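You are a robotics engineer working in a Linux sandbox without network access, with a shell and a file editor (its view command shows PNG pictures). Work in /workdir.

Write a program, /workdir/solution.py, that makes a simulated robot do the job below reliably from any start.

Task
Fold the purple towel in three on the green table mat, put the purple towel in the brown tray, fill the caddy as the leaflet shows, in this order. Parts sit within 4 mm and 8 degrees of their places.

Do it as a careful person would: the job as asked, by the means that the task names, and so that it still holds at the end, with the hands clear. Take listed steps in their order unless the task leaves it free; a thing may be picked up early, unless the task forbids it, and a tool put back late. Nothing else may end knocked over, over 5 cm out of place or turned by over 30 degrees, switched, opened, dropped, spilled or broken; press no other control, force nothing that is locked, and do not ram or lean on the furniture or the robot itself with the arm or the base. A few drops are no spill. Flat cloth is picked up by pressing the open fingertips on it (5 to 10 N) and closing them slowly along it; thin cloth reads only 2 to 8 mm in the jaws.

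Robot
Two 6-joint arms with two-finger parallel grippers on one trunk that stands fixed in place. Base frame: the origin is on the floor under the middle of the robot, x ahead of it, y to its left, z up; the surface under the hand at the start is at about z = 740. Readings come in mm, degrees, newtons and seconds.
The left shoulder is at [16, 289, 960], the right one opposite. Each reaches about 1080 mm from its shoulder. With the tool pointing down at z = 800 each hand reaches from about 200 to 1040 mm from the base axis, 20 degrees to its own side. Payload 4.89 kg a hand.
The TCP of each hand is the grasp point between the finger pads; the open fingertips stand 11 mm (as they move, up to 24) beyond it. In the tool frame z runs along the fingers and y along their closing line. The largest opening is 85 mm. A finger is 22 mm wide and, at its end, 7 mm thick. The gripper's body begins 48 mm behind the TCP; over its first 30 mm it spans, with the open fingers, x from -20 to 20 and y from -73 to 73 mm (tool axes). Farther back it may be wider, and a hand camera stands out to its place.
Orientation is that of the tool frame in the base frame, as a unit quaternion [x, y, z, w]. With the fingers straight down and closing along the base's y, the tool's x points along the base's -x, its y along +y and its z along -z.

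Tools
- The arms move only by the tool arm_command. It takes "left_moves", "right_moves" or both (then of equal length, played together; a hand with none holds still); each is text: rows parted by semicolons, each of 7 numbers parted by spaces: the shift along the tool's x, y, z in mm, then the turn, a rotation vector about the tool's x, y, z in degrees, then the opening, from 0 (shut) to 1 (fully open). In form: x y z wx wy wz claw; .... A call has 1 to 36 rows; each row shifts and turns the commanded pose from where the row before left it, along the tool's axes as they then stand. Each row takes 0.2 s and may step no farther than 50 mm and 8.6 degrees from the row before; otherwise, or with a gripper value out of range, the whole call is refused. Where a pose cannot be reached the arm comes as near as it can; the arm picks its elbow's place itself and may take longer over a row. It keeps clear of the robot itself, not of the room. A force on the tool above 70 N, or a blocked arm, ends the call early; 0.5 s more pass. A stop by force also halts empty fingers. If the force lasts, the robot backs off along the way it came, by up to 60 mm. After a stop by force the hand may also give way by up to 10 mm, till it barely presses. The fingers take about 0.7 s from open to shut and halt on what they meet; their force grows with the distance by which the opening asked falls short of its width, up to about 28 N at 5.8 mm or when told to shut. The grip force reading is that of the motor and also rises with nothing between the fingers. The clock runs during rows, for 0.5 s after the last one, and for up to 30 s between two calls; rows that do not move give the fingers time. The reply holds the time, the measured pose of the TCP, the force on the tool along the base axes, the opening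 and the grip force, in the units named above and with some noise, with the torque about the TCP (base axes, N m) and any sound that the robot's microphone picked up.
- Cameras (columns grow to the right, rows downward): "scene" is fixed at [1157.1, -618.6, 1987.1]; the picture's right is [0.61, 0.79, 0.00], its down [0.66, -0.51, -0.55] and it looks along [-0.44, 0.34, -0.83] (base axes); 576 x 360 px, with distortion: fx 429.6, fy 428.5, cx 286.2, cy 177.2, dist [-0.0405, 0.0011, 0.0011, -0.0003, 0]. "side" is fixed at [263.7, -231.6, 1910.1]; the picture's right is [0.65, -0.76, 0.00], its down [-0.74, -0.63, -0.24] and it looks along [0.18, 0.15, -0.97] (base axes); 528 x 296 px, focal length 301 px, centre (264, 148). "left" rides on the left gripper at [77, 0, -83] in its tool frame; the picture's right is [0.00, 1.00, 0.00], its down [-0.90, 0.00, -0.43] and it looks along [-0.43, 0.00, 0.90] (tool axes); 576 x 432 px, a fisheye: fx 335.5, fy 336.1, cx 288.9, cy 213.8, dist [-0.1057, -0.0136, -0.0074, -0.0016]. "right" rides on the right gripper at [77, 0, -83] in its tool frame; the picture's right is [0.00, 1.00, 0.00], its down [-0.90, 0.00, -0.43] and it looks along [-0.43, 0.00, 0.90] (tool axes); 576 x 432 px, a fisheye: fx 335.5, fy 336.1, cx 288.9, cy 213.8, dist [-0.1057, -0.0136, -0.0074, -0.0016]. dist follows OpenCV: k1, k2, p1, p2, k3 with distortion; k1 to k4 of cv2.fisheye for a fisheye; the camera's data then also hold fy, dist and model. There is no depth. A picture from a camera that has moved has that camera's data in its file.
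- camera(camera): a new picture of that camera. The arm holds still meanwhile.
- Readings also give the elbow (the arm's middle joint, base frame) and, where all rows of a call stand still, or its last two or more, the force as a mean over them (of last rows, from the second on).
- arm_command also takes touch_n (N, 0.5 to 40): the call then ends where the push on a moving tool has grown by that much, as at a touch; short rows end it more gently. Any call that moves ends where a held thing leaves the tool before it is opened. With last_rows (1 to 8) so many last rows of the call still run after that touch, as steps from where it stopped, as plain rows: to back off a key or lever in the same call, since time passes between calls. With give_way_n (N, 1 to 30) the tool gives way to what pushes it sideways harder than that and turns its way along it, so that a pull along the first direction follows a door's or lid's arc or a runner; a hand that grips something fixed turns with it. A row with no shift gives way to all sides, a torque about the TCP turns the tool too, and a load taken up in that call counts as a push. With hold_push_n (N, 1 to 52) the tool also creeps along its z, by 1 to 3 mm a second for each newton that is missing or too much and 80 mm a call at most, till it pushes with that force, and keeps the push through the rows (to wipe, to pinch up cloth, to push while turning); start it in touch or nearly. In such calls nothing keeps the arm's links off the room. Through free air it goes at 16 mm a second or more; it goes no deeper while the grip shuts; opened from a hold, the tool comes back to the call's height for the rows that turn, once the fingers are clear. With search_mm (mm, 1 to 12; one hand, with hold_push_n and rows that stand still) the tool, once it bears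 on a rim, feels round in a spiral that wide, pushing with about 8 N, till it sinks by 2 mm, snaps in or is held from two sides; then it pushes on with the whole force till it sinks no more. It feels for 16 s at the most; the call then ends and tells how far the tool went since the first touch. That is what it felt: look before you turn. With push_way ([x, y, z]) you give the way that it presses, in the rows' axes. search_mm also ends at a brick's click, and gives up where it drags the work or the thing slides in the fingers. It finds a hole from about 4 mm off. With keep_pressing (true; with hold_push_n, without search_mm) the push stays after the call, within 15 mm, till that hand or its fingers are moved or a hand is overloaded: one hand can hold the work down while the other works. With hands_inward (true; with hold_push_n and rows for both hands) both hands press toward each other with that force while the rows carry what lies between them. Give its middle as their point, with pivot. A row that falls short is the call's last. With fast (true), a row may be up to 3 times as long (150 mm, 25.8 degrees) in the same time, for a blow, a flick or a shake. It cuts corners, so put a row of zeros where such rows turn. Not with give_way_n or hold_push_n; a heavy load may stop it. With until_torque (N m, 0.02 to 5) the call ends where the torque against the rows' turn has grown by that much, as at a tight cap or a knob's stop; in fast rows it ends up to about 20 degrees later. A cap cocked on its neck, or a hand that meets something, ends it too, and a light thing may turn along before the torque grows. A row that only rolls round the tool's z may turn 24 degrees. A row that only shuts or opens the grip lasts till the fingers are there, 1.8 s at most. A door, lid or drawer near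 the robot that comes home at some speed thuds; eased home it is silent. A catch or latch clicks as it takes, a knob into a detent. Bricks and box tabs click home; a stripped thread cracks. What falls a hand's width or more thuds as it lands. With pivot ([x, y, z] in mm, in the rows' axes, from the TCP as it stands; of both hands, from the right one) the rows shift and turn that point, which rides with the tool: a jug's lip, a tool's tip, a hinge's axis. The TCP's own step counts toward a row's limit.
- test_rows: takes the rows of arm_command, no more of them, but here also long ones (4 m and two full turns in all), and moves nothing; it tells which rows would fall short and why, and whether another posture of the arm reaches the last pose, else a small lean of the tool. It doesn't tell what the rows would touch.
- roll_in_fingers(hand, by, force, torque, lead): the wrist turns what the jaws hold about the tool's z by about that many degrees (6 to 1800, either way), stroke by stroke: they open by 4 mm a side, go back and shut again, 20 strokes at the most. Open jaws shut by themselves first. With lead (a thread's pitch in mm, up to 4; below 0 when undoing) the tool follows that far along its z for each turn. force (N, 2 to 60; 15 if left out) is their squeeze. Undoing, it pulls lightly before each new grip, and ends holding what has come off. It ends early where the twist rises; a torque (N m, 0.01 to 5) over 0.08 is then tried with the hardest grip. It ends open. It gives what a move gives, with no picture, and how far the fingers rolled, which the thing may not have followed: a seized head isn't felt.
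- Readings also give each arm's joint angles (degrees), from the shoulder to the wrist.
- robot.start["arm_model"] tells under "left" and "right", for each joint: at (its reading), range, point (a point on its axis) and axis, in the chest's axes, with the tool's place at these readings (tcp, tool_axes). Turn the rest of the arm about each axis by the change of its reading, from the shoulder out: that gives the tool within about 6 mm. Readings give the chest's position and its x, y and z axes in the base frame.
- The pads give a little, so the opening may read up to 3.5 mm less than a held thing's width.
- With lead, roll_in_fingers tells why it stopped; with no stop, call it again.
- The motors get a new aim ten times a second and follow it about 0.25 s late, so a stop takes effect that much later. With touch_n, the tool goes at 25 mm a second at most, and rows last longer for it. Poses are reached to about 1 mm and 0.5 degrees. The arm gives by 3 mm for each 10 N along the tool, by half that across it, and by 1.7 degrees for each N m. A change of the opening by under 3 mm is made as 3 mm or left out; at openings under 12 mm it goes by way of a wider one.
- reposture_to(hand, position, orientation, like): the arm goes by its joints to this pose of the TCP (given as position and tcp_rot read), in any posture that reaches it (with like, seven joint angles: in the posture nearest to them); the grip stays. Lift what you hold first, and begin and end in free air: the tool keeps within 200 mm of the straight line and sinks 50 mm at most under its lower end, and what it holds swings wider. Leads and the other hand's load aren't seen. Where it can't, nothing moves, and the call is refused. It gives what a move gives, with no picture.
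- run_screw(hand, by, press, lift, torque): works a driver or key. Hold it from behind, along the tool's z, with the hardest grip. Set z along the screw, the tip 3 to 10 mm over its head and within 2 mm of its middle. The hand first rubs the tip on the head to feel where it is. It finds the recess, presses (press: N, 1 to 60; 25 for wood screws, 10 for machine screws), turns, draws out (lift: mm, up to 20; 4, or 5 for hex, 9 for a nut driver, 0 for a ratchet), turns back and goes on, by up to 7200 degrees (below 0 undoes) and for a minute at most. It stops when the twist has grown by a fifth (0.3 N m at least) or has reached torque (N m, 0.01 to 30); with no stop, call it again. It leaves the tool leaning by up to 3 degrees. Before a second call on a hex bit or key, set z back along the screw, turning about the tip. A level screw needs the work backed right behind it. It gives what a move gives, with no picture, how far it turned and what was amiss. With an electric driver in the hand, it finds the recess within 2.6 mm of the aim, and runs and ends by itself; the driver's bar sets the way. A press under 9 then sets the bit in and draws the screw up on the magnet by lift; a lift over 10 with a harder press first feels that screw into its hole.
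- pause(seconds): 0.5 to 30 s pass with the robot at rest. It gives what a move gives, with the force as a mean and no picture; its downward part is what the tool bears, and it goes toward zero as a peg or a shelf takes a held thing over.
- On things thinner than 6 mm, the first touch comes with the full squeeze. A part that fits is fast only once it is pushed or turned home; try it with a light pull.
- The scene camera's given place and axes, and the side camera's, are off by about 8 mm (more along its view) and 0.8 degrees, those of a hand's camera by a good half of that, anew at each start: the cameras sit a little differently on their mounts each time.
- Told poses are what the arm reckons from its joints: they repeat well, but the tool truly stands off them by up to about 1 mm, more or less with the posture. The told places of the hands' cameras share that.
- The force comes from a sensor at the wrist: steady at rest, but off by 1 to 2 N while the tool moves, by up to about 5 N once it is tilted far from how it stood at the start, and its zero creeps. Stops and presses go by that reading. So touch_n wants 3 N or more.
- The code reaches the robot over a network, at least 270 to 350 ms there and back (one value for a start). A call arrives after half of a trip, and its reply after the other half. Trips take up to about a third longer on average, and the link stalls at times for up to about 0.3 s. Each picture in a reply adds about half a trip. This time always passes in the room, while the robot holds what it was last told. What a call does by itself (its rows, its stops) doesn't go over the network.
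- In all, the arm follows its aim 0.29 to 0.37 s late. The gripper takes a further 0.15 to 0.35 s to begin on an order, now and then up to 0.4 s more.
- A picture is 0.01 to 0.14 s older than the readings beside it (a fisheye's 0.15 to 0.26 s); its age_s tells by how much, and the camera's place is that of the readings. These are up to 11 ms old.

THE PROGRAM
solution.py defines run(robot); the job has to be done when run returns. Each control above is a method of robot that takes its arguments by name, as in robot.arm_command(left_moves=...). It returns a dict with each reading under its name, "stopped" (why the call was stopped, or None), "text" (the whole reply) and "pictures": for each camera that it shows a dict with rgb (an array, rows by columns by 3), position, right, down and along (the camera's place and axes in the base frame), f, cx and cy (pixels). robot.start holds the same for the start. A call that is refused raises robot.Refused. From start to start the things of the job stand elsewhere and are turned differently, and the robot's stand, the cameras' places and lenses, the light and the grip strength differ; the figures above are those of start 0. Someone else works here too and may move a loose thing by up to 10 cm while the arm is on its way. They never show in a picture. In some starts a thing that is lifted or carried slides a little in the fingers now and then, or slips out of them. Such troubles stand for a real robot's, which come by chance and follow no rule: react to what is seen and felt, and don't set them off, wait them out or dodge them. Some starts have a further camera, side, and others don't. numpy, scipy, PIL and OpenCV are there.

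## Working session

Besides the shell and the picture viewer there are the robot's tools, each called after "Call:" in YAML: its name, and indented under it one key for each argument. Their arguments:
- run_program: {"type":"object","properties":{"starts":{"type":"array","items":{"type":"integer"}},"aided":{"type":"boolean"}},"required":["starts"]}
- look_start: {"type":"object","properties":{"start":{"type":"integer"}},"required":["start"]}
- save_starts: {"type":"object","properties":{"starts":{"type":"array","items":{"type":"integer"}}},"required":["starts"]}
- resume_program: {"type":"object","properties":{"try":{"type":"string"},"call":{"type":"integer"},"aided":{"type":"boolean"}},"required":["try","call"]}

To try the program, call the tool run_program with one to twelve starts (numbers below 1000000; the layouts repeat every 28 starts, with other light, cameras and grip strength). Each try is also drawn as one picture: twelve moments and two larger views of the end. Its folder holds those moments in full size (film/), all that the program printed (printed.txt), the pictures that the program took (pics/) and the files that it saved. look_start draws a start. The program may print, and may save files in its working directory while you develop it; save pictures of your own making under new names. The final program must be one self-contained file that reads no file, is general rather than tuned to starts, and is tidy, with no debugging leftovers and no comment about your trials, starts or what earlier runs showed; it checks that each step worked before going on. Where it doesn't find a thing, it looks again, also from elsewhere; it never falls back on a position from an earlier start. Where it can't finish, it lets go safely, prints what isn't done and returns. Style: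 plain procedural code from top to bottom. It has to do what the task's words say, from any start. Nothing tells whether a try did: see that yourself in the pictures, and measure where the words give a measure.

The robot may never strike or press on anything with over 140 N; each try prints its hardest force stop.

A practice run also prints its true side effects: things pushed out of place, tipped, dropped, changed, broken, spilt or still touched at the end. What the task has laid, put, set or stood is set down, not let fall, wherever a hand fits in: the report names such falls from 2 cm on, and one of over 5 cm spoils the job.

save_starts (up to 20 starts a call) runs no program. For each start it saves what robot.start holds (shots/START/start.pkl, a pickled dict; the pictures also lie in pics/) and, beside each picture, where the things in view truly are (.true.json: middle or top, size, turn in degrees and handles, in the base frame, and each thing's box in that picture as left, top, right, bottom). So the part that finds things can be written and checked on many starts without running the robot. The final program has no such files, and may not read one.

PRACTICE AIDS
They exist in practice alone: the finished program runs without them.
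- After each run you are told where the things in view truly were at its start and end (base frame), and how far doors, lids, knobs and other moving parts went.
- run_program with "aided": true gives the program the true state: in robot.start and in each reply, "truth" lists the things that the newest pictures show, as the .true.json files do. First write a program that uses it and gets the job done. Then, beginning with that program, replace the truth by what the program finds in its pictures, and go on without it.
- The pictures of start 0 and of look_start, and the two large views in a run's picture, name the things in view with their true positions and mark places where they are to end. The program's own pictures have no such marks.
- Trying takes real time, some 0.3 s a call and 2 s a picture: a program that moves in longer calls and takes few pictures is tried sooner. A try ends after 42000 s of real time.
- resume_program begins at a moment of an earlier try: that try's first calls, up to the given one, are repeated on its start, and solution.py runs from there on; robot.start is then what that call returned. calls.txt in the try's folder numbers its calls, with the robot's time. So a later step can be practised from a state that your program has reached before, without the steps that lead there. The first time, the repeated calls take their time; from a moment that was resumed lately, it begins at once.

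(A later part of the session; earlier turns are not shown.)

View /workdir/runs/086_start4056/film.png

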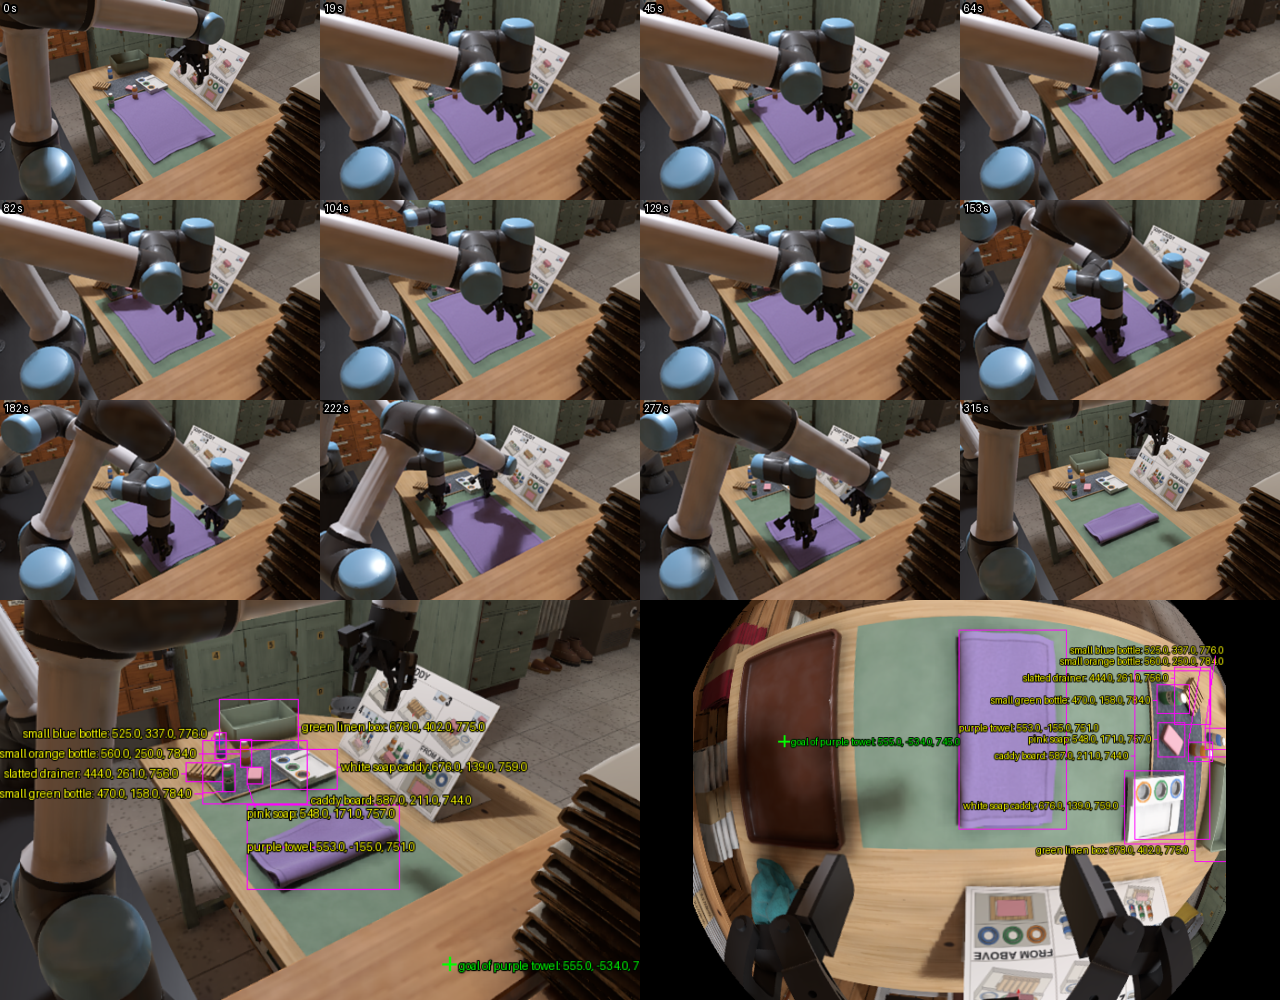

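Call:
run_program:
  starts: [5047,5076,5105,5134,5163,5192,5221,5250,5279,5308,5337,5366]

```text
start 5047: the program ran to its end; ended at 613 s after 283 calls; force stops 0; side effects: none; picture: runs/087_start5047/film.png
truly, at the start (base frame, mm): purple towel middle [555.0, -159.0, 743.0], its own corners [[399.0, -383.0, 744.0], [697.0, -386.0, 743.0], [705.0, 56.0, 745.0], [407.0, 59.0, 743.0]], 100% lying open; green table mat top [555.0, -160.0, 740.0], turned -90.0 degrees; tray top [545.0, -574.0, 745.0], turned -96.0 degrees; white soap caddy middle [688.0, 199.0, 759.0], turned 37.0 degrees; slatted drainer middle [395.0, 196.0, 756.0], turned -4.0 degrees; pink soap middle [422.0, 130.0, 757.0], turned 0.0 degrees; small orange bottle middle [439.0, 47.0, 781.0], turned -119.0 degrees; small green bottle middle [608.0, 26.0, 781.0], turned 111.0 degrees; small blue bottle middle [335.0, 267.0, 753.0], turned 88.0 degrees; caddy board middle [540.0, 185.0, 744.0], turned -90.0 degrees; brown tray middle [545.0, -574.0, 754.0], turned -96.0 degrees; green linen box middle [710.0, 370.0, 775.0], turned -90.0 degrees; leaflet middle [926.0, -65.0, 873.0], turned -97.0 degrees; teal t-shirt middle [890.0, -663.0, 770.0], its own corners (two of the hem, then the upper outer ends) [[836.0, -679.0, 741.0], [849.0, -616.0, 741.0], [872.0, -567.0, 741.0], [935.0, -680.0, 741.0]], the middle of its top edge [878.0, -612.0, 773.0], 21% lying open
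truly, at the end (base frame, mm): purple towel middle [542.0, -578.0, 757.0], its own corners [[394.0, -497.0, 748.0], [688.0, -521.0, 778.0], [676.0, -655.0, 757.0], [398.0, -611.0, 755.0]], 33% lying open; green table mat top [555.0, -160.0, 740.0], turned -90.0 degrees; tray top [545.0, -573.0, 745.0], turned -96.0 degrees; white soap caddy middle [687.0, 200.0, 759.0], turned 37.0 degrees; slatted drainer middle [702.0, 180.0, 765.0], turned 37.0 degrees; pink soap middle [702.0, 181.0, 782.0], turned 38.0 degrees; small orange bottle middle [631.0, 200.0, 793.0], turned -94.0 degrees; small green bottle middle [667.0, 227.0, 793.0], turned 131.0 degrees; small blue bottle middle [703.0, 255.0, 793.0], turned -64.0 degrees; brown tray middle [545.0, -573.0, 754.0], turned -96.0 degrees; green linen box middle [710.0, 370.0, 775.0], turned -90.0 degrees; caddy board middle [540.0, 185.0, 744.0], turned -90.0 degrees
Done: the towel lies folded in the tray and the caddy is filled.

start 5076: the program ran to its end; ended at 704 s after 307 calls; force stops 0; side effects: none; picture: runs/087_start5076/film.png
truly, at the start (base frame, mm): purple towel middle [554.0, -159.0, 746.0], its own corners [[405.0, -375.0, 771.0], [694.0, -387.0, 743.0], [703.0, 56.0, 744.0], [410.0, 51.0, 756.0]], 99% lying open; green table mat top [555.0, -160.0, 740.0], turned -90.0 degrees; tray top [565.0, -483.0, 745.0], turned -105.0 degrees; white soap caddy middle [658.0, 169.0, 759.0], turned -91.0 degrees; slatted drainer middle [403.0, 252.0, 753.0], turned -91.0 degrees; pink soap middle [451.0, 27.0, 749.0], turned -134.0 degrees; small orange bottle middle [575.0, 35.0, 758.0], turned -3.0 degrees; small green bottle middle [493.0, 131.0, 784.0], turned 1.0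 degrees; small blue bottle middle [504.0, 229.0, 784.0], turned -136.0 degrees; caddy board middle [557.0, 172.0, 744.0], turned -91.0 degrees; brown tray middle [565.0, -483.0, 754.0], turned -105.0 degrees; green linen box middle [688.0, 373.0, 775.0], turned -89.0 degrees
truly, at the end (base frame, mm): purple towel middle [557.0, -496.0, 758.0], its own corners [[419.0, -411.0, 752.0], [710.0, -468.0, 775.0], [685.0, -586.0, 756.0], [420.0, -497.0, 768.0]], 31% lying open; green table mat top [555.0, -160.0, 740.0], turned -90.0 degrees; tray top [565.0, -483.0, 745.0], turned -105.0 degrees; white soap caddy middle [658.0, 169.0, 759.0], turned -91.0 degrees; slatted drainer middle [633.0, 169.0, 765.0], turned -91.0 degrees; pink soap middle [634.0, 170.0, 782.0], turned -90.0 degrees; small orange bottle middle [692.0, 213.0, 793.0], turned -102.0 degrees; small green bottle middle [692.0, 169.0, 793.0], turned -1.0 degrees; small blue bottle middle [692.0, 124.0, 793.0], turned 167.0 degrees; brown tray middle [565.0, -483.0, 754.0], turned -105.0 degrees; green linen box middle [688.0, 373.0, 775.0], turned -89.0 degrees; caddy board middle [557.0, 172.0, 744.0], turned -91.0 degrees
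Done: the towel lies folded in the tray and the caddy is filled.

start 5105: the program ran to its end; ended at 599 s after 263 calls; force stops 0; side effects: none; picture: runs/087_start5105/film.png
truly, at the start (base frame, mm): purple towel middle [505.0, -259.0, 743.0], its own corners [[349.0, -483.0, 744.0], [647.0, -486.0, 743.0], [655.0, -44.0, 745.0], [357.0, -41.0, 743.0]], 100% lying open; green table mat top [505.0, -260.0, 740.0], turned -90.0 degrees; tray top [506.0, -647.0, 745.0], turned -94.0 degrees; white soap caddy middle [623.0, 44.0, 759.0], turned -151.0 degrees; slatted drainer middle [337.0, 150.0, 755.0], turned -64.0 degrees; pink soap middle [361.0, -9.0, 756.0], turned -79.0 degrees; small orange bottle middle [485.0, 66.0, 784.0], turned 16.0 degrees; small green bottle middle [453.0, -68.0, 757.0], turned -16.0 degrees; small blue bottle middle [355.0, 56.0, 784.0], turned -67.0 degrees; caddy board middle [491.0, 78.0, 744.0], turned -94.0 degrees; brown tray middle [506.0, -647.0, 754.0], turned -94.0 degrees; green linen box middle [660.0, 270.0, 775.0], turned -90.0 degrees; leaflet middle [866.0, -149.0, 873.0], turned -80.0 degrees
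truly, at the end (base frame, mm): purple towel middle [506.0, -646.0, 757.0], its own corners [[354.0, -569.0, 749.0], [648.0, -578.0, 777.0], [643.0, -716.0, 756.0], [376.0, -683.0, 755.0]], 34% lying open; green table mat top [505.0, -260.0, 740.0], turned -90.0 degrees; tray top [506.0, -647.0, 745.0], turned -94.0 degrees; white soap caddy middle [623.0, 44.0, 759.0], turned -151.0 degrees; slatted drainer middle [612.0, 66.0, 765.0], turned -151.0 degrees; pink soap middle [610.0, 65.0, 782.0], turned -151.0 degrees; small orange bottle middle [679.0, 35.0, 793.0], turned 48.0 degrees; small green bottle middle [640.0, 13.0, 793.0], turned 119.0 degrees; small blue bottle middle [601.0, -9.0, 793.0], turned -39.0 degrees; brown tray middle [506.0, -647.0, 754.0], turned -94.0 degrees; green linen box middle [660.0, 270.0, 775.0], turned -90.0 degrees
Done: the towel lies folded in the tray and the caddy is filled.

start 5134: the program ran to its end; ended at 591 s after 284 calls; force stops 0; side effects: none; picture: runs/087_start5134/film.png
truly, at the start (base frame, mm): purple towel middle [555.0, -159.0, 743.0], its own corners [[399.0, -383.0, 744.0], [697.0, -386.0, 743.0], [705.0, 56.0, 745.0], [407.0, 59.0, 743.0]], 100% lying open; green table mat top [555.0, -160.0, 740.0], turned -90.0 degrees; tray top [579.0, -542.0, 745.0], turned -84.0 degrees; white soap caddy middle [674.0, 206.0, 759.0], turned -159.0 degrees; slatted drainer middle [386.0, 88.0, 753.0], turned -77.0 degrees; pink soap middle [534.0, 27.0, 755.0], turned 73.0 degrees; small orange bottle middle [461.0, 115.0, 761.0], turned 4.0 degrees; small green bottle middle [543.0, 100.0, 784.0], turned -172.0 degrees; small blue bottle middle [455.0, 315.0, 753.0], turned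 0.0 degrees; brown tray middle [579.0, -542.0, 754.0], turned -84.0 degrees; caddy board middle [540.0, 185.0, 744.0], turned -90.0 degrees; green linen box middle [693.0, 376.0, 775.0], turned -90.0 degrees
truly, at the end (base frame, mm): purple towel middle [579.0, -545.0, 759.0], its own corners [[418.0, -500.0, 748.0], [709.0, -462.0, 777.0], [720.0, -597.0, 759.0], [441.0, -606.0, 756.0]], 33% lying open; green table mat top [555.0, -160.0, 740.0], turned -90.0 degrees; tray top [579.0, -542.0, 745.0], turned -84.0 degrees; white soap caddy middle [674.0, 206.0, 759.0], turned -159.0 degrees; slatted drainer middle [665.0, 229.0, 765.0], turned -160.0 degrees; pink soap middle [666.0, 229.0, 782.0], turned 21.0 degrees; small orange bottle middle [728.0, 190.0, 793.0], turned 68.0 degrees; small green bottle middle [687.0, 175.0, 793.0], turned 176.0 degrees; small blue bottle middle [644.0, 158.0, 793.0], turned 49.0 degrees; brown tray middle [579.0, -542.0, 754.0], turned -84.0 degrees; green linen box middle [693.0, 376.0, 775.0], turned -90.0 degrees; caddy board middle [540.0, 185.0, 744.0], turned -90.0 degrees
Done: the towel lies folded in the tray and the caddy is filled.

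start 5163: the program ran to its end; ended at 482 s after 220 calls; force stops 0; side effects: none; picture: runs/087_start5163/film.png
truly, at the start (base frame, mm): purple towel middle [555.0, -159.0, 743.0], its own corners [[399.0, -383.0, 744.0], [697.0, -386.0, 743.0], [705.0, 56.0, 745.0], [407.0, 59.0, 743.0]], 100% lying open; green table mat top [555.0, -160.0, 740.0], turned -90.0 degrees; tray top [551.0, -565.0, 745.0], turned -80.0 degrees; white soap caddy middle [674.0, 181.0, 759.0], turned 127.0 degrees; slatted drainer middle [380.0, 267.0, 753.0], turned 5.0 degrees; pink soap middle [446.0, 130.0, 757.0], turned -4.0 degrees; small orange bottle middle [538.0, 38.0, 781.0], turned -50.0 degrees; small green bottle middle [558.0, 134.0, 784.0], turned -10.0 degrees; small blue bottle middle [500.0, 247.0, 784.0], turned -90.0 degrees; caddy board middle [540.0, 185.0, 744.0], turned -90.0 degrees; brown tray middle [551.0, -565.0, 754.0], turned -80.0 degrees; green linen box middle [714.0, 365.0, 775.0], turned -89.0 degrees
truly, at the end (base frame, mm): purple towel middle [546.0, -570.0, 758.0], its own corners [[384.0, -554.0, 748.0], [666.0, -474.0, 781.0], [696.0, -603.0, 757.0], [421.0, -639.0, 753.0]], 31% lying open; green table mat top [555.0, -160.0, 740.0], turned -90.0 degrees; tray top [551.0, -565.0, 745.0], turned -80.0 degrees; white soap caddy middle [674.0, 181.0, 759.0], turned 127.0 degrees; slatted drainer middle [694.0, 196.0, 765.0], turned -53.0 degrees; pink soap middle [693.0, 196.0, 782.0], turned -53.0 degrees; small orange bottle middle [674.0, 126.0, 793.0], turned -88.0 degrees; small green bottle middle [647.0, 161.0, 793.0], turned -3.0 degrees; small blue bottle middle [619.0, 196.0, 793.0], turned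 -96.0 degrees; brown tray middle [551.0, -565.0, 754.0], turned -80.0 degrees; green linen box middle [714.0, 365.0, 775.0], turned -89.0 degrees; caddy board middle [540.0, 185.0, 744.0], turned -90.0 degrees
Done: the towel lies folded in the tray and the caddy is filled.

start 5192: the program ran to its end; ended at 520 s after 242 calls; force stops 0; side effects: none; picture: runs/087_start5192/film.png
truly, at the start (base frame, mm): purple towel middle [555.0, -109.0, 743.0], its own corners [[399.0, -333.0, 744.0], [697.0, -336.0, 743.0], [705.0, 106.0, 745.0], [407.0, 109.0, 743.0]], 100% lying open; green table mat top [555.0, -110.0, 740.0], turned -90.0 degrees; tray top [562.0, -470.0, 745.0], turned -86.0 degrees; white soap caddy middle [695.0, 214.0, 759.0], turned -88.0 degrees; slatted drainer middle [376.0, 289.0, 755.0], turned 36.0 degrees; pink soap middle [559.0, 204.0, 757.0], turned 165.0 degrees; small orange bottle middle [484.0, 82.0, 781.0], turned -62.0 degrees; small green bottle middle [562.0, 88.0, 781.0], turned -98.0 degrees; small blue bottle middle [568.0, 313.0, 784.0], turned -35.0 degrees; caddy board middle [540.0, 235.0, 744.0], turned -90.0 degrees; green linen box middle [710.0, 420.0, 775.0], turned -90.0 degrees; leaflet middle [922.0, 57.0, 873.0], turned -75.0 degrees; brown tray middle [562.0, -470.0, 754.0], turned -86.0 degrees
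truly, at the end (base frame, mm): purple towel middle [557.0, -476.0, 757.0], its own corners [[399.0, -425.0, 748.0], [693.0, -394.0, 778.0], [701.0, -529.0, 757.0], [424.0, -536.0, 756.0]], 33% lying open; green table mat top [555.0, -110.0, 740.0], turned -90.0 degrees; tray top [562.0, -470.0, 745.0], turned -86.0 degrees; white soap caddy middle [697.0, 214.0, 759.0], turned -88.0 degrees; slatted drainer middle [673.0, 214.0, 768.0], turned 92.0 degrees; pink soap middle [676.0, 213.0, 785.0], turned 92.0 degrees; small orange bottle middle [733.0, 260.0, 788.0], turned -134.0 degrees; small green bottle middle [734.0, 216.0, 788.0], turned -110.0 degrees; small blue bottle middle [736.0, 171.0, 788.0], turned -94.0 degrees; brown tray middle [562.0, -470.0, 754.0], turned -86.0 degrees; caddy board middle [540.0, 235.0, 744.0], turned -90.0 degrees; green linen box middle [710.0, 420.0, 775.0], turned -90.0 degrees; banded pack of pillowcases middle [478.0, -886.0, 967.0], turned 179.0 degrees; banded pack of pillowcases middle [478.0, -886.0, 932.0], turned -178.0 degrees; banded pack of pillowcases middle [477.0, -886.0, 897.0], turned -178.0 degrees
Done: the towel lies folded in the tray and the caddy is filled.

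start 5221: the program ran to its end; ended at 528 s after 239 calls; force stops 0; side effects: none; picture: runs/087_start5221/film.png
truly, at the start (base frame, mm): purple towel middle [505.0, -209.0, 743.0], its own corners [[349.0, -433.0, 744.0], [647.0, -436.0, 743.0], [655.0, 6.0, 744.0], [357.0, 9.0, 743.0]], 100% lying open; green table mat top [505.0, -210.0, 740.0], turned -90.0 degrees; tray top [509.0, -591.0, 745.0], turned -78.0 degrees; white soap caddy middle [635.0, 137.0, 759.0], turned -2.0 degrees; slatted drainer middle [352.0, 223.0, 756.0], turned 73.0 degrees; pink soap middle [476.0, 61.0, 757.0], turned -98.0 degrees; small orange bottle middle [420.0, -21.0, 781.0], turned 119.0 degrees; small green bottle middle [546.0, -14.0, 757.0], turned 180.0 degrees; small blue bottle middle [328.0, 47.0, 784.0], turned 87.0 degrees; caddy board middle [475.0, 139.0, 744.0], turned -88.0 degrees; brown tray middle [509.0, -591.0, 754.0], turned -78.0 degrees; green linen box middle [660.0, 320.0, 775.0], turned -90.0 degrees; leaflet middle [876.0, -125.0, 873.0], turned -94.0 degrees
truly, at the end (base frame, mm): purple towel middle [505.0, -589.0, 759.0], its own corners [[341.0, -583.0, 748.0], [616.0, -481.0, 777.0], [655.0, -615.0, 757.0], [375.0, -667.0, 754.0]], 31% lying open; green table mat top [505.0, -210.0, 740.0], turned -90.0 degrees; tray top [509.0, -591.0, 745.0], turned -78.0 degrees; white soap caddy middle [635.0, 138.0, 758.0], turned -2.0 degrees; slatted drainer middle [636.0, 112.0, 765.0], turned 178.0 degrees; pink soap middle [638.0, 113.0, 782.0], turned 179.0 degrees; small orange bottle middle [595.0, 173.0, 797.0], turned 104.0 degrees; small green bottle middle [639.0, 172.0, 792.0], turned -147.0 degrees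; small blue bottle middle [685.0, 170.0, 787.0], turned 84.0 degrees; brown tray middle [509.0, -591.0, 754.0], turned -78.0 degrees; green linen box middle [660.0, 320.0, 775.0], turned -90.0 degrees; caddy board middle [475.0, 139.0, 744.0], turned -88.0 degrees
Done: the towel lies folded in the tray and the caddy is filled.

start 5250: the program ran to its end; ended at 511 s after 239 calls; force stops 0; side effects: none; picture: runs/087_start5250/film.png
truly, at the start (base frame, mm): purple towel middle [405.0, -159.0, 743.0], its own corners [[249.0, -383.0, 744.0], [547.0, -386.0, 743.0], [555.0, 56.0, 745.0], [257.0, 59.0, 743.0]], 100% lying open; green table mat top [405.0, -160.0, 740.0], turned -90.0 degrees; tray top [423.0, -556.0, 745.0], turned -83.0 degrees; white soap caddy middle [500.0, 182.0, 759.0], turned -92.0 degrees; slatted drainer middle [303.0, 260.0, 756.0], turned 24.0 degrees; pink soap middle [329.0, 117.0, 757.0], turned -121.0 degrees; small orange bottle middle [431.0, 28.0, 781.0], turned -104.0 degrees; small green bottle middle [340.0, 49.0, 781.0], turned -60.0 degrees; small blue bottle middle [397.0, 247.0, 784.0], turned 175.0 degrees; caddy board middle [408.0, 184.0, 744.0], turned -92.0 degrees; green linen box middle [560.0, 370.0, 775.0], turned -90.0 degrees; leaflet middle [754.0, -2.0, 873.0], turned -71.0 degrees
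truly, at the end (base frame, mm): purple towel middle [418.0, -557.0, 757.0], its own corners [[254.0, -517.0, 748.0], [542.0, -462.0, 778.0], [567.0, -599.0, 757.0], [287.0, -617.0, 750.0]], 33% lying open; green table mat top [405.0, -160.0, 740.0], turned -90.0 degrees; tray top [423.0, -556.0, 745.0], turned -83.0 degrees; white soap caddy middle [500.0, 182.0, 759.0], turned -92.0 degrees; slatted drainer middle [475.0, 183.0, 765.0], turned 89.0 degrees; pink soap middle [476.0, 182.0, 782.0], turned -91.0 degrees; small orange bottle middle [536.0, 225.0, 793.0], turned -175.0 degrees; small green bottle middle [534.0, 181.0, 793.0], turned -73.0 degrees; small blue bottle middle [533.0, 135.0, 793.0], turned 114.0 degrees; brown tray middle [423.0, -556.0, 754.0], turned -83.0 degrees; green linen box middle [560.0, 370.0, 775.0], turned -90.0 degrees; caddy board middle [408.0, 184.0, 744.0], turned -92.0 degrees; teal t-shirt middle [740.0, -663.0, 770.0], its own corners (two of the hem, then the upper outer ends) [[686.0, -679.0, 741.0], [698.0, -617.0, 741.0], [722.0, -567.0, 741.0], [785.0, -681.0, 741.0]], the middle of its top edge [728.0, -612.0, 773.0], 21% lying open
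Done: the towel lies folded in the tray and the caddy is filled.

start 5279: the program ran to its end; ended at 758 s after 335 calls; force stops 0; side effects: none; picture: runs/087_start5279/film.png
truly, at the start (base frame, mm): purple towel middle [405.0, -160.0, 743.0], its own corners [[249.0, -383.0, 744.0], [547.0, -386.0, 743.0], [552.0, 56.0, 744.0], [258.0, 59.0, 743.0]], 100% lying open; green table mat top [405.0, -160.0, 740.0], turned -90.0 degrees; tray top [404.0, -529.0, 745.0], turned -82.0 degrees; white soap caddy middle [482.0, 185.0, 759.0], turned -90.0 degrees; slatted drainer middle [249.0, 244.0, 756.0], turned -72.0 degrees; pink soap middle [318.0, 133.0, 757.0], turned 83.0 degrees; small orange bottle middle [462.0, 83.0, 762.0], turned -78.0 degrees; small green bottle middle [358.0, 195.0, 784.0], turned 97.0 degrees; small blue bottle middle [350.0, 247.0, 784.0], turned -90.0 degrees; leaflet middle [752.0, -45.0, 873.0], turned -76.0 degrees; green linen box middle [559.0, 371.0, 775.0], turned -92.0 degrees; brown tray middle [404.0, -529.0, 754.0], turned -82.0 degrees; caddy board middle [390.0, 185.0, 744.0], turned -90.0 degrees; teal t-shirt middle [740.0, -663.0, 770.0], its own corners (two of the hem, then the upper outer ends) [[686.0, -679.0, 741.0], [698.0, -617.0, 741.0], [722.0, -567.0, 741.0], [785.0, -681.0, 741.0]], the middle of its top edge [728.0, -612.0, 773.0], 21% lying open
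truly, at the end (base frame, mm): purple towel middle [397.0, -529.0, 761.0], its own corners [[231.0, -514.0, 748.0], [512.0, -415.0, 748.0], [547.0, -546.0, 759.0], [274.0, -608.0, 758.0]], 31% lying open; green table mat top [405.0, -160.0, 740.0], turned -90.0 degrees; tray top [404.0, -529.0, 745.0], turned -82.0 degrees; white soap caddy middle [483.0, 185.0, 759.0], turned -90.0 degrees; slatted drainer middle [458.0, 185.0, 765.0], turned -90.0 degrees; pink soap middle [458.0, 185.0, 782.0], turned -90.0 degrees; small orange bottle middle [517.0, 229.0, 793.0], turned -111.0 degrees; small green bottle middle [517.0, 184.0, 793.0], turned 98.0 degrees; small blue bottle middle [517.0, 140.0, 793.0], turned -164.0 degrees; brown tray middle [404.0, -529.0, 754.0], turned -82.0 degrees; green linen box middle [559.0, 371.0, 775.0], turned -92.0 degrees; caddy board middle [390.0, 185.0, 744.0], turned -90.0 degrees; teal t-shirt middle [740.0, -663.0, 770.0], its own corners (two of the hem, then the upper outer ends) [[686.0, -679.0, 741.0], [698.0, -617.0, 741.0], [722.0, -567.0, 741.0], [785.0, -681.0, 741.0]], the middle of its top edge [728.0, -612.0, 773.0], 21% lying open
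Done: the towel lies folded in the tray and the caddy is filled.

start 5308: the program ran to its end; ended at 577 s after 258 calls; force stops 0; side effects: none; picture: runs/087_start5308/film.png
truly, at the start (base frame, mm): purple towel middle [555.0, -109.0, 743.0], its own corners [[399.0, -333.0, 744.0], [697.0, -336.0, 743.0], [705.0, 106.0, 745.0], [407.0, 109.0, 742.0]], 100% lying open; green table mat top [555.0, -110.0, 740.0], turned -90.0 degrees; tray top [540.0, -508.0, 745.0], turned -94.0 degrees; white soap caddy middle [647.0, 152.0, 759.0], turned -85.0 degrees; slatted drainer middle [405.0, 286.0, 756.0], turned 102.0 degrees; pink soap middle [422.0, 180.0, 757.0], turned 0.0 degrees; small orange bottle middle [540.0, 152.0, 784.0], turned -107.0 degrees; small green bottle middle [413.0, 98.0, 781.0], turned 20.0 degrees; small blue bottle middle [604.0, 263.0, 784.0], turned -64.0 degrees; caddy board middle [540.0, 235.0, 744.0], turned -90.0 degrees; green linen box middle [634.0, 424.0, 775.0], turned -87.0 degrees; brown tray middle [540.0, -508.0, 754.0], turned -94.0 degrees; leaflet middle [912.0, 57.0, 873.0], turned -90.0 degrees
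truly, at the end (base frame, mm): purple towel middle [536.0, -511.0, 758.0], its own corners [[381.0, -442.0, 748.0], [679.0, -442.0, 776.0], [674.0, -583.0, 759.0], [394.0, -553.0, 756.0]], 33% lying open; green table mat top [555.0, -110.0, 740.0], turned -90.0 degrees; tray top [540.0, -508.0, 745.0], turned -94.0 degrees; white soap caddy middle [648.0, 152.0, 759.0], turned -85.0 degrees; slatted drainer middle [623.0, 151.0, 765.0], turned 95.0 degrees; pink soap middle [623.0, 151.0, 782.0], turned -85.0 degrees; small orange bottle middle [677.0, 200.0, 793.0], turned -176.0 degrees; small green bottle middle [682.0, 155.0, 793.0], turned 25.0 degrees; small blue bottle middle [686.0, 111.0, 793.0], turned -121.0 degrees; brown tray middle [540.0, -508.0, 754.0], turned -94.0 degrees; green linen box middle [634.0, 424.0, 775.0], turned -87.0 degrees; caddy board middle [540.0, 235.0, 744.0], turned -90.0 degrees; banded pack of pillowcases middle [478.0, -886.0, 967.0], turned 179.0 degrees; banded pack of pillowcases middle [478.0, -886.0, 932.0], turned -178.0 degrees; banded pack of pillowcases middle [478.0, -886.0, 897.0], turned -178.0 degrees
Done: the towel lies folded in the tray and the caddy is filled.

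start 5337: the program ran to its end; ended at 600 s after 272 calls; force stops 0; side effects: none; picture: runs/087_start5337/film.png
truly, at the start (base frame, mm): purple towel middle [555.0, -59.0, 743.0], its own corners [[399.0, -283.0, 744.0], [697.0, -285.0, 746.0], [705.0, 156.0, 745.0], [406.0, 159.0, 743.0]], 100% lying open; green table mat top [555.0, -60.0, 740.0], turned -90.0 degrees; tray top [552.0, -415.0, 745.0], turned -86.0 degrees; white soap caddy middle [667.0, 256.0, 759.0], turned -71.0 degrees; slatted drainer middle [388.0, 290.0, 756.0], turned -68.0 degrees; pink soap middle [455.0, 130.0, 755.0], turned -31.0 degrees; small orange bottle middle [495.0, 301.0, 784.0], turned -54.0 degrees; small green bottle middle [550.0, 154.0, 781.0], turned -134.0 degrees; small blue bottle middle [529.0, 417.0, 753.0], turned -179.0 degrees; caddy board middle [540.0, 285.0, 744.0], turned -90.0 degrees; brown tray middle [552.0, -415.0, 754.0], turned -86.0 degrees; green linen box middle [711.0, 466.0, 775.0], turned -91.0 degrees
truly, at the end (base frame, mm): purple towel middle [548.0, -414.0, 758.0], its own corners [[393.0, -355.0, 748.0], [687.0, -346.0, 780.0], [684.0, -477.0, 755.0], [411.0, -457.0, 752.0]], 31% lying open; green table mat top [555.0, -60.0, 740.0], turned -90.0 degrees; tray top [552.0, -415.0, 745.0], turned -86.0 degrees; white soap caddy middle [667.0, 256.0, 759.0], turned -71.0 degrees; slatted drainer middle [644.0, 249.0, 765.0], turned -71.0 degrees; pink soap middle [644.0, 248.0, 782.0], turned -70.0 degrees; small orange bottle middle [684.0, 309.0, 793.0], turned -96.0 degrees; small green bottle middle [699.0, 267.0, 793.0], turned -128.0 degrees; small blue bottle middle [714.0, 225.0, 793.0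], turned 172.0 degrees; brown tray middle [552.0, -415.0, 754.0], turned -86.0 degrees; caddy board middle [540.0, 285.0, 744.0], turned -90.0 degrees; green linen box middle [711.0, 466.0, 775.0], turned -91.0 degrees; banded pack of pillowcases middle [478.0, -836.0, 967.0], turned 179.0 degrees; banded pack of pillowcases middle [478.0, -836.0, 932.0], turned -178.0 degrees; banded pack of pillowcases middle [477.0, -836.0, 897.0], turned -178.0 degrees
Done: the towel lies folded in the tray and the caddy is filled.

start 5366: the program ran to its end; ended at 546 s after 259 calls; force stops 0; side effects: none; picture: runs/087_start5366/film.png
truly, at the start (base frame, mm): purple towel middle [455.0, -109.0, 743.0], its own corners [[299.0, -333.0, 744.0], [597.0, -336.0, 743.0], [605.0, 106.0, 744.0], [306.0, 109.0, 743.0]], 100% lying open; green table mat top [455.0, -110.0, 740.0], turned -90.0 degrees; tray top [458.0, -491.0, 745.0], turned -77.0 degrees; white soap caddy middle [520.0, 195.0, 759.0], turned -121.0 degrees; slatted drainer middle [325.0, 278.0, 756.0], turned -89.0 degrees; pink soap middle [321.0, 87.0, 755.0], turned -82.0 degrees; small orange bottle middle [392.0, 248.0, 784.0], turned 37.0 degrees; small green bottle middle [357.0, 197.0, 784.0], turned -171.0 degrees; small blue bottle middle [388.0, 376.0, 753.0], turned -179.0 degrees; green linen box middle [610.0, 420.0, 775.0], turned -90.0 degrees; caddy board middle [444.0, 241.0, 744.0], turned -89.0 degrees; leaflet middle [805.0, 53.0, 873.0], turned -87.0 degrees; brown tray middle [458.0, -491.0, 754.0], turned -77.0 degrees
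truly, at the end (base frame, mm): purple towel middle [454.0, -496.0, 758.0], its own corners [[289.0, -470.0, 748.0], [576.0, -394.0, 778.0], [607.0, -515.0, 756.0], [332.0, -565.0, 754.0]], 33% lying open; green table mat top [455.0, -110.0, 740.0], turned -90.0 degrees; tray top [458.0, -491.0, 745.0], turned -77.0 degrees; white soap caddy middle [521.0, 194.0, 759.0], turned -121.0 degrees; slatted drainer middle [501.0, 207.0, 765.0], turned -122.0 degrees; pink soap middle [500.0, 207.0, 782.0], turned -122.0 degrees; small orange bottle middle [574.0, 216.0, 793.0], turned 96.0 degrees; small green bottle middle [550.0, 177.0, 793.0], turned -176.0 degrees; small blue bottle middle [526.0, 138.0, 793.0], turned -59.0 degrees; brown tray middle [458.0, -491.0, 754.0], turned -77.0 degrees; green linen box middle [610.0, 420.0, 775.0], turned -90.0 degrees; caddy board middle [444.0, 241.0, 744.0], turned -89.0 degrees; banded pack of pillowcases middle [378.0, -886.0, 967.0], turned 179.0 degrees; banded pack of pillowcases middle [378.0, -886.0, 932.0], turned -178.0 degrees; banded pack of pillowcases middle [378.0, -886.0, 897.0], turned -178.0 degrees; teal t-shirt middle [790.0, -613.0, 770.0], its own corners (two of the hem, then the upper outer ends) [[736.0, -629.0, 741.0], [749.0, -566.0, 741.0], [772.0, -517.0, 741.0], [835.0, -630.0, 741.0]], the middle of its top edge [778.0, -562.0, 773.0], 21% lying open
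Done: the towel lies folded in the tray and the caddy is filled.
```

```bash
cd /workdir && cat > dev/chk.py <<'E'
import sys, numpy as np
from scipy.optimize import least_squares
from scipy.spatial.transform import Rotation as Ro
# rows: start  caddy(x y z yaw) drainer(x y z yaw) soap(x y z yaw) orange(xyz) green(xyz) blue(xyz)
N=np.array([[0,-25,6],[0,-25,23],[-45,34,34],[0,34,34],[45,34,34.]])
for line in sys.stdin:
    v=list(map(float,line.split()))
    if not v: continue
    c,yaw=np.array(v[1:4]),v[4]
    P=np.array([v[5:8],v[9:12],v[13:16],v[16:19],v[19:22]])-c
    f=lambda t:((P@(Ro.from_rotvec([t[0],t[1],0],degrees=True)*Ro.from_euler('z',yaw,degrees=True)).as_matrix())-N)
    t=least_squares(lambda t:f(t)[:,2],[0,0]).x
    e=np.linalg.norm(f(t),axis=1)
    print(int(v[0]),'tilt %.1f'%np.hypot(*t),'err',e.round(1),'yaw',[(a-yaw+90)%180-90 for a in (v[8],v[12])])
E
python3 dev/chk.py <<'E'
5047 687 200 759 37 702 180 765 37 702 181 782 38 631 200 793 667 227 793 703 255 793
5076 658 169 759 -91 633 169 765 -91 634 170 782 -90 692 213 793 692 169 793 692 124 793
5105 623 44 759 -151 612 66 765 -151 610 65 782 -151 679 35 793 640 13 793 601 -9 793
5134 674 206 759 -159 665 229 765 -160 666 229 782 21 728 190 793 687 175 793 644 158 793
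5163 674 181 759 127 694 196 765 -53 693 196 782 -53 674 126 793 647 161 793 619 196 793
5192 697 214 759 -88 673 214 768 92 676 213 785 92 733 260 788 734 216 788 736 171 788
5221 635 138 758 -2 636 112 765 178 638 113 782 179 595 173 797 639 172 792 685 170 787
5250 500 182 759 -92 475 183 765 89 476 182 782 -91 536 225 793 534 181 793 533 135 793
5279 483 185 759 -90 458 185 765 -90 458 185 782 -90 517 229 793 517 184 793 517 140 793
5308 648 152 759 -85 623 151 765 95 623 151 782 -85 677 200 793 682 155 793 686 111 793
5337 667 256 759 -71 644 249 765 -71 644 248 782 -70 684 309 793 699 267 793 714 225 793
5366 521 194 759 -121 501 207 765 -122 500 207 782 -122 574 216 793 550 177 793 526 138 793
E
ls runs/087_start5047 runs/087_start5047/film; ls runs/087_start5047/pics | tail -8; cat dev/mont.py
```

```text
5047 tilt 0.0 err [0.1 1.  0.4 0.5 0.9] yaw [0.0, 1.0]
5076 tilt 0.0 err [0.4 1.1 0.9 0.6 1. ] yaw [0.0, 1.0]
5105 tilt 0.0 err [1.1 1.2 1.1 1.4 1.7] yaw [0.0, 0.0]
5134 tilt 0.0 err [0.3 1.  0.4 1.1 0.2] yaw [-1.0, 0.0]
5163 tilt 0.0 err [0.1 1.  1.4 0.5 0.9] yaw [0.0, 0.0]
5192 tilt 7.9 err [0.9 0.7 0.8 1.5 1.1] yaw [0.0, 0.0]
5221 tilt 6.3 err [1.8 1.6 1.  1.1 0.8] yaw [0.0, 1.0]
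5250 tilt 0.0 err [0.1 1.3 0.9 0.2 1. ] yaw [1.0, 1.0]
5279 tilt 0.0 err [0. 0. 1. 1. 0.] yaw [0.0, 0.0]
5308 tilt 0.0 err [1.2 1.2 1.  0.1 0.9] yaw [0.0, 0.0]
5337 tilt 0.0 err [1.3 0.7 0.8 0.2 0.5] yaw [0.0, 1.0]
5366 tilt 0.0 err [1.4 0.4 1.2 0.5 1. ] yaw [-1.0, -1.0]
runs/087_start5047:
calls.txt
film
film.png
pics
printed.txt
solution.py

runs/087_start5047/film:
00_0s.png
01_28s.png
02_56s.png
03_84s.png
04_111s.png
05_147s.png
06_195s.png
07_255s.png
08_321s.png
09_405s.png
10_502s.png
11_613s.png
310_left.json
310_left.png
316_left.json
316_left.png
323_left.json
323_left.png
325_left.json
325_left.png
import sys,cv2,numpy as np
out,cols,scale=sys.argv[1],int(sys.argv[2]),float(sys.argv[3])
ims=[]
for f in sys.argv[4:]:
    im=cv2.imread(f)
    im=cv2.resize(im,None,fx=scale,fy=scale,interpolation=cv2.INTER_AREA if scale<1 else cv2.INTER_CUBIC)
    cv2.putText(im,f[-34:],(2,12),0,0.4,(0,255,255),1)
    ims.append(im)
h=max(i.shape[0] for i in ims);w=max(i.shape[1] for i in ims)
rows=(len(ims)+cols-1)//cols
M=np.zeros((rows*h,cols*w,3),np.uint8)
for k,i in enumerate(ims): M[k//cols*h:k//cols*h+i.shape[0],k%cols*w:k%cols*w+i.shape[1]]=i
cv2.imwrite(out,M)
```

```bash
cd /workdir && python3 - <<'E'
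import cv2,glob,numpy as np
runs=sorted(glob.glob('runs/087_*'))
ims=[]
for r in runs:
    im=cv2.imread(sorted(glob.glob(r+'/film/*'))[-1]); im=cv2.resize(im,(480,300),interpolation=cv2.INTER_AREA)
    cv2.putText(im,r[-4:],(2,14),0,0.5,(0,255,255),1); ims.append(im)
cv2.imwrite('/tmp/m.png',np.vstack([np.hstack(ims[i:i+3]) for i in range(0,12,3)]))
ims=[]
for r in runs:
    im=cv2.imread(sorted(glob.glob(r+'/pics/*right.png'))[-1]); im=cv2.resize(im[40:330,100:476],(376,290))
    cv2.putText(im,r[-4:],(2,14),0,0.5,(0,255,255),1); ims.append(im)
cv2.imwrite('/tmp/n.png',np.vstack([np.hstack(ims[i:i+4]) for i in range(0,12,4)]))
E
```

```text
(no output)
```

View /tmp/m.png

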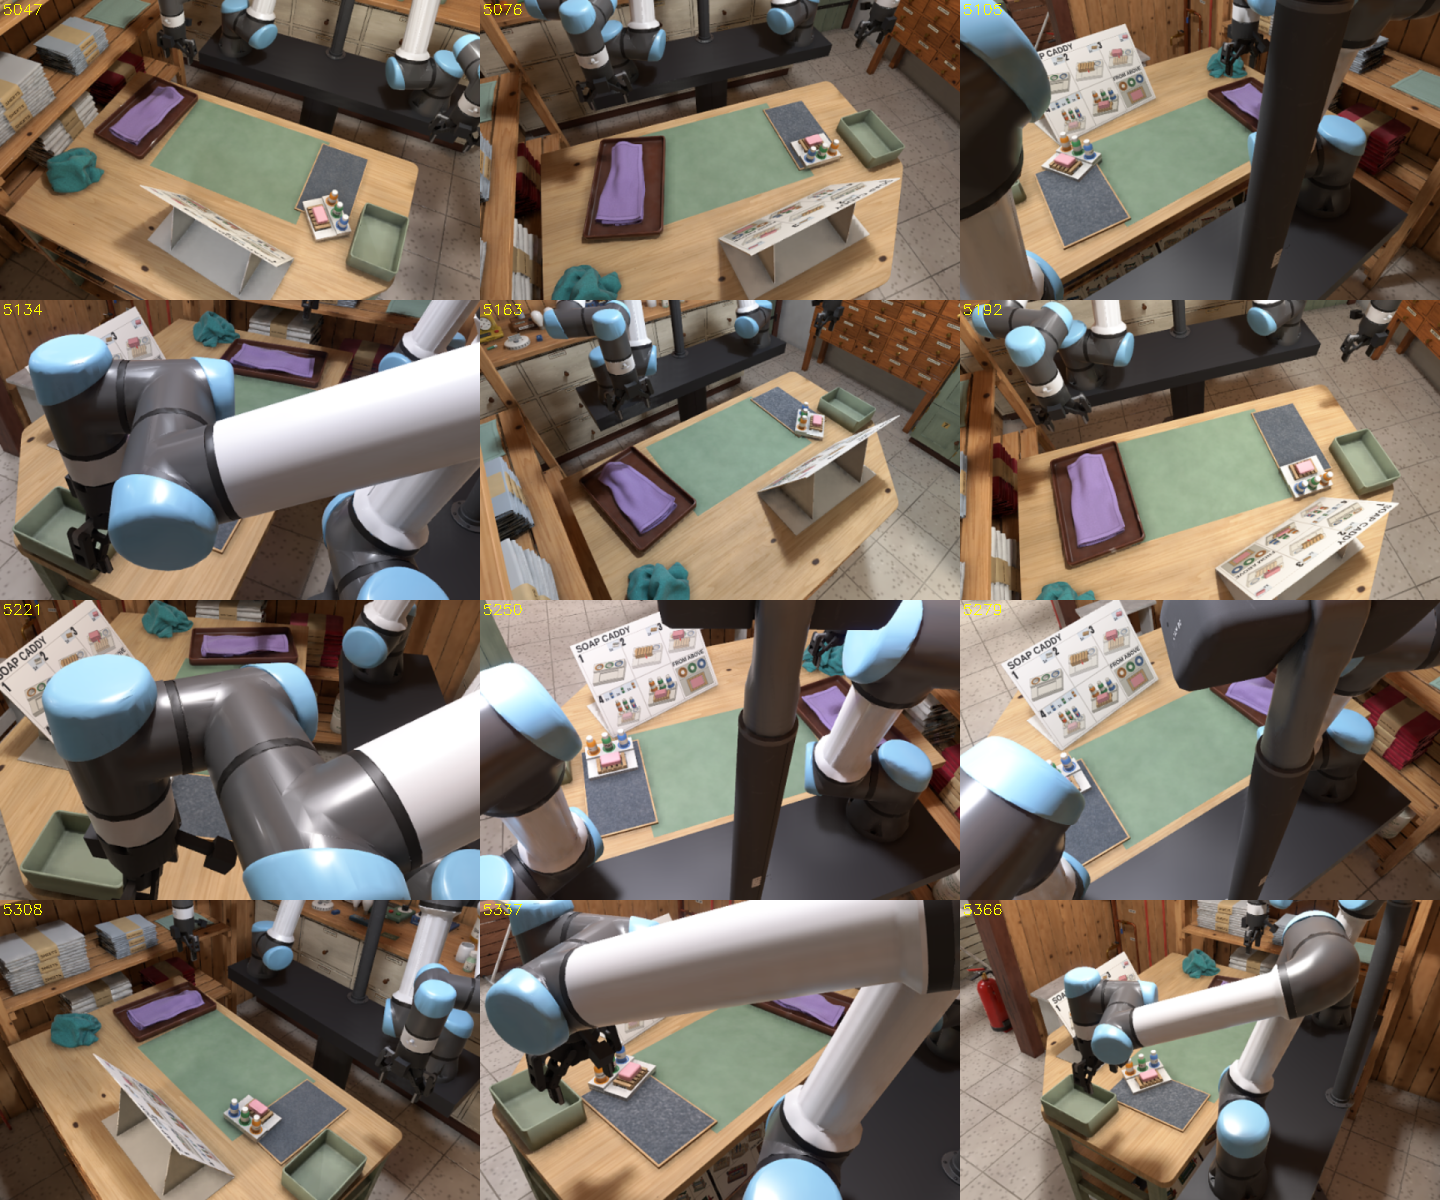

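View /tmp/n.png

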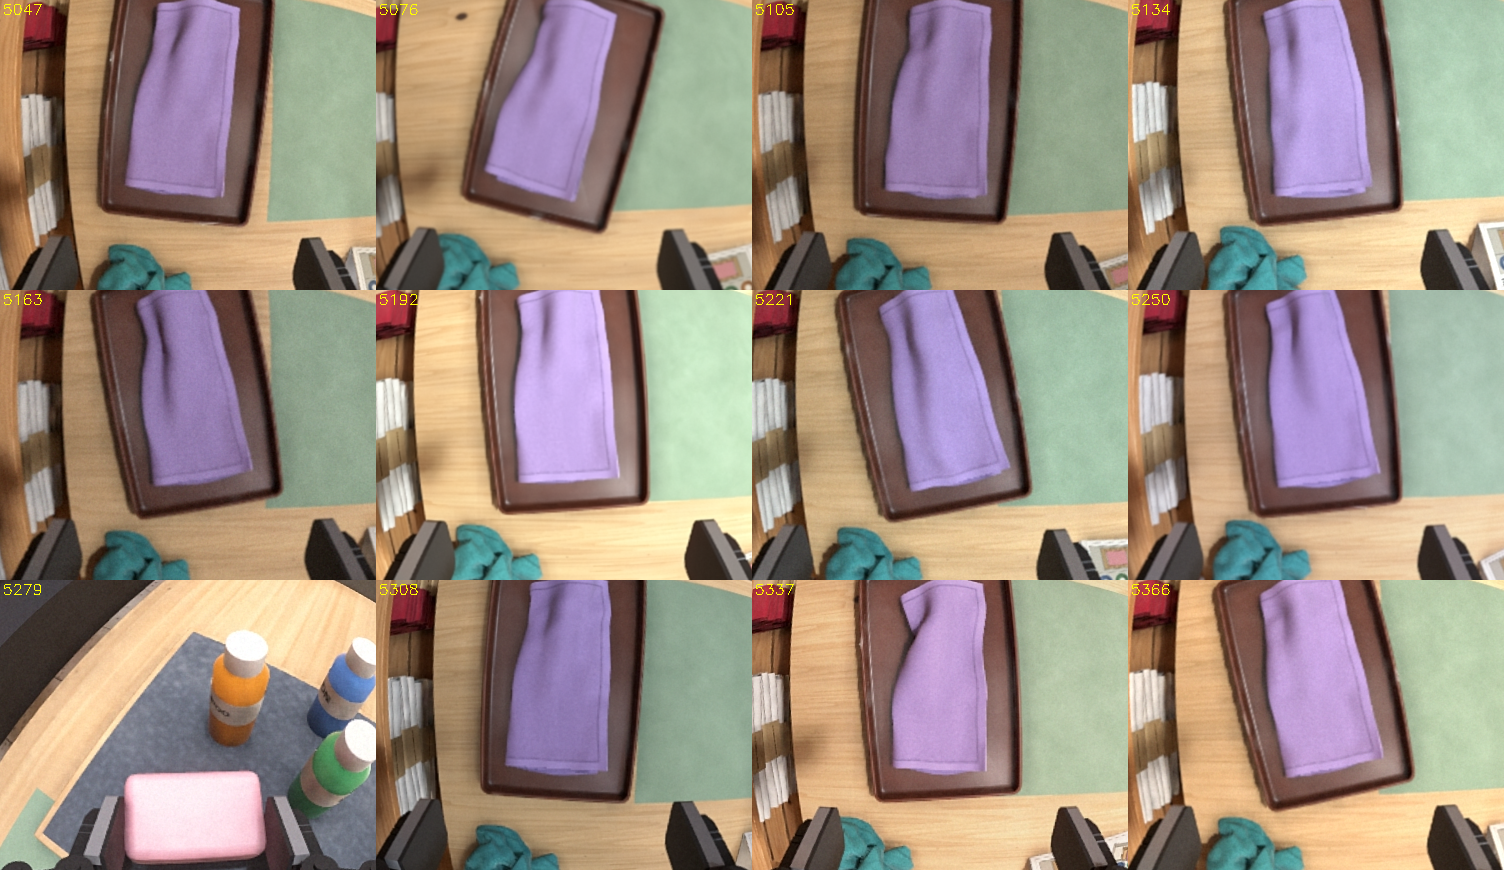

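```bash
cd /workdir && ls runs/087_start5279/pics/*right.png | wc -l; python3 dev/mont.py /tmp/m.png 6 0.42 $(ls runs/087_start5279/pics/*right.png | tail -36)
```

```text
24
```

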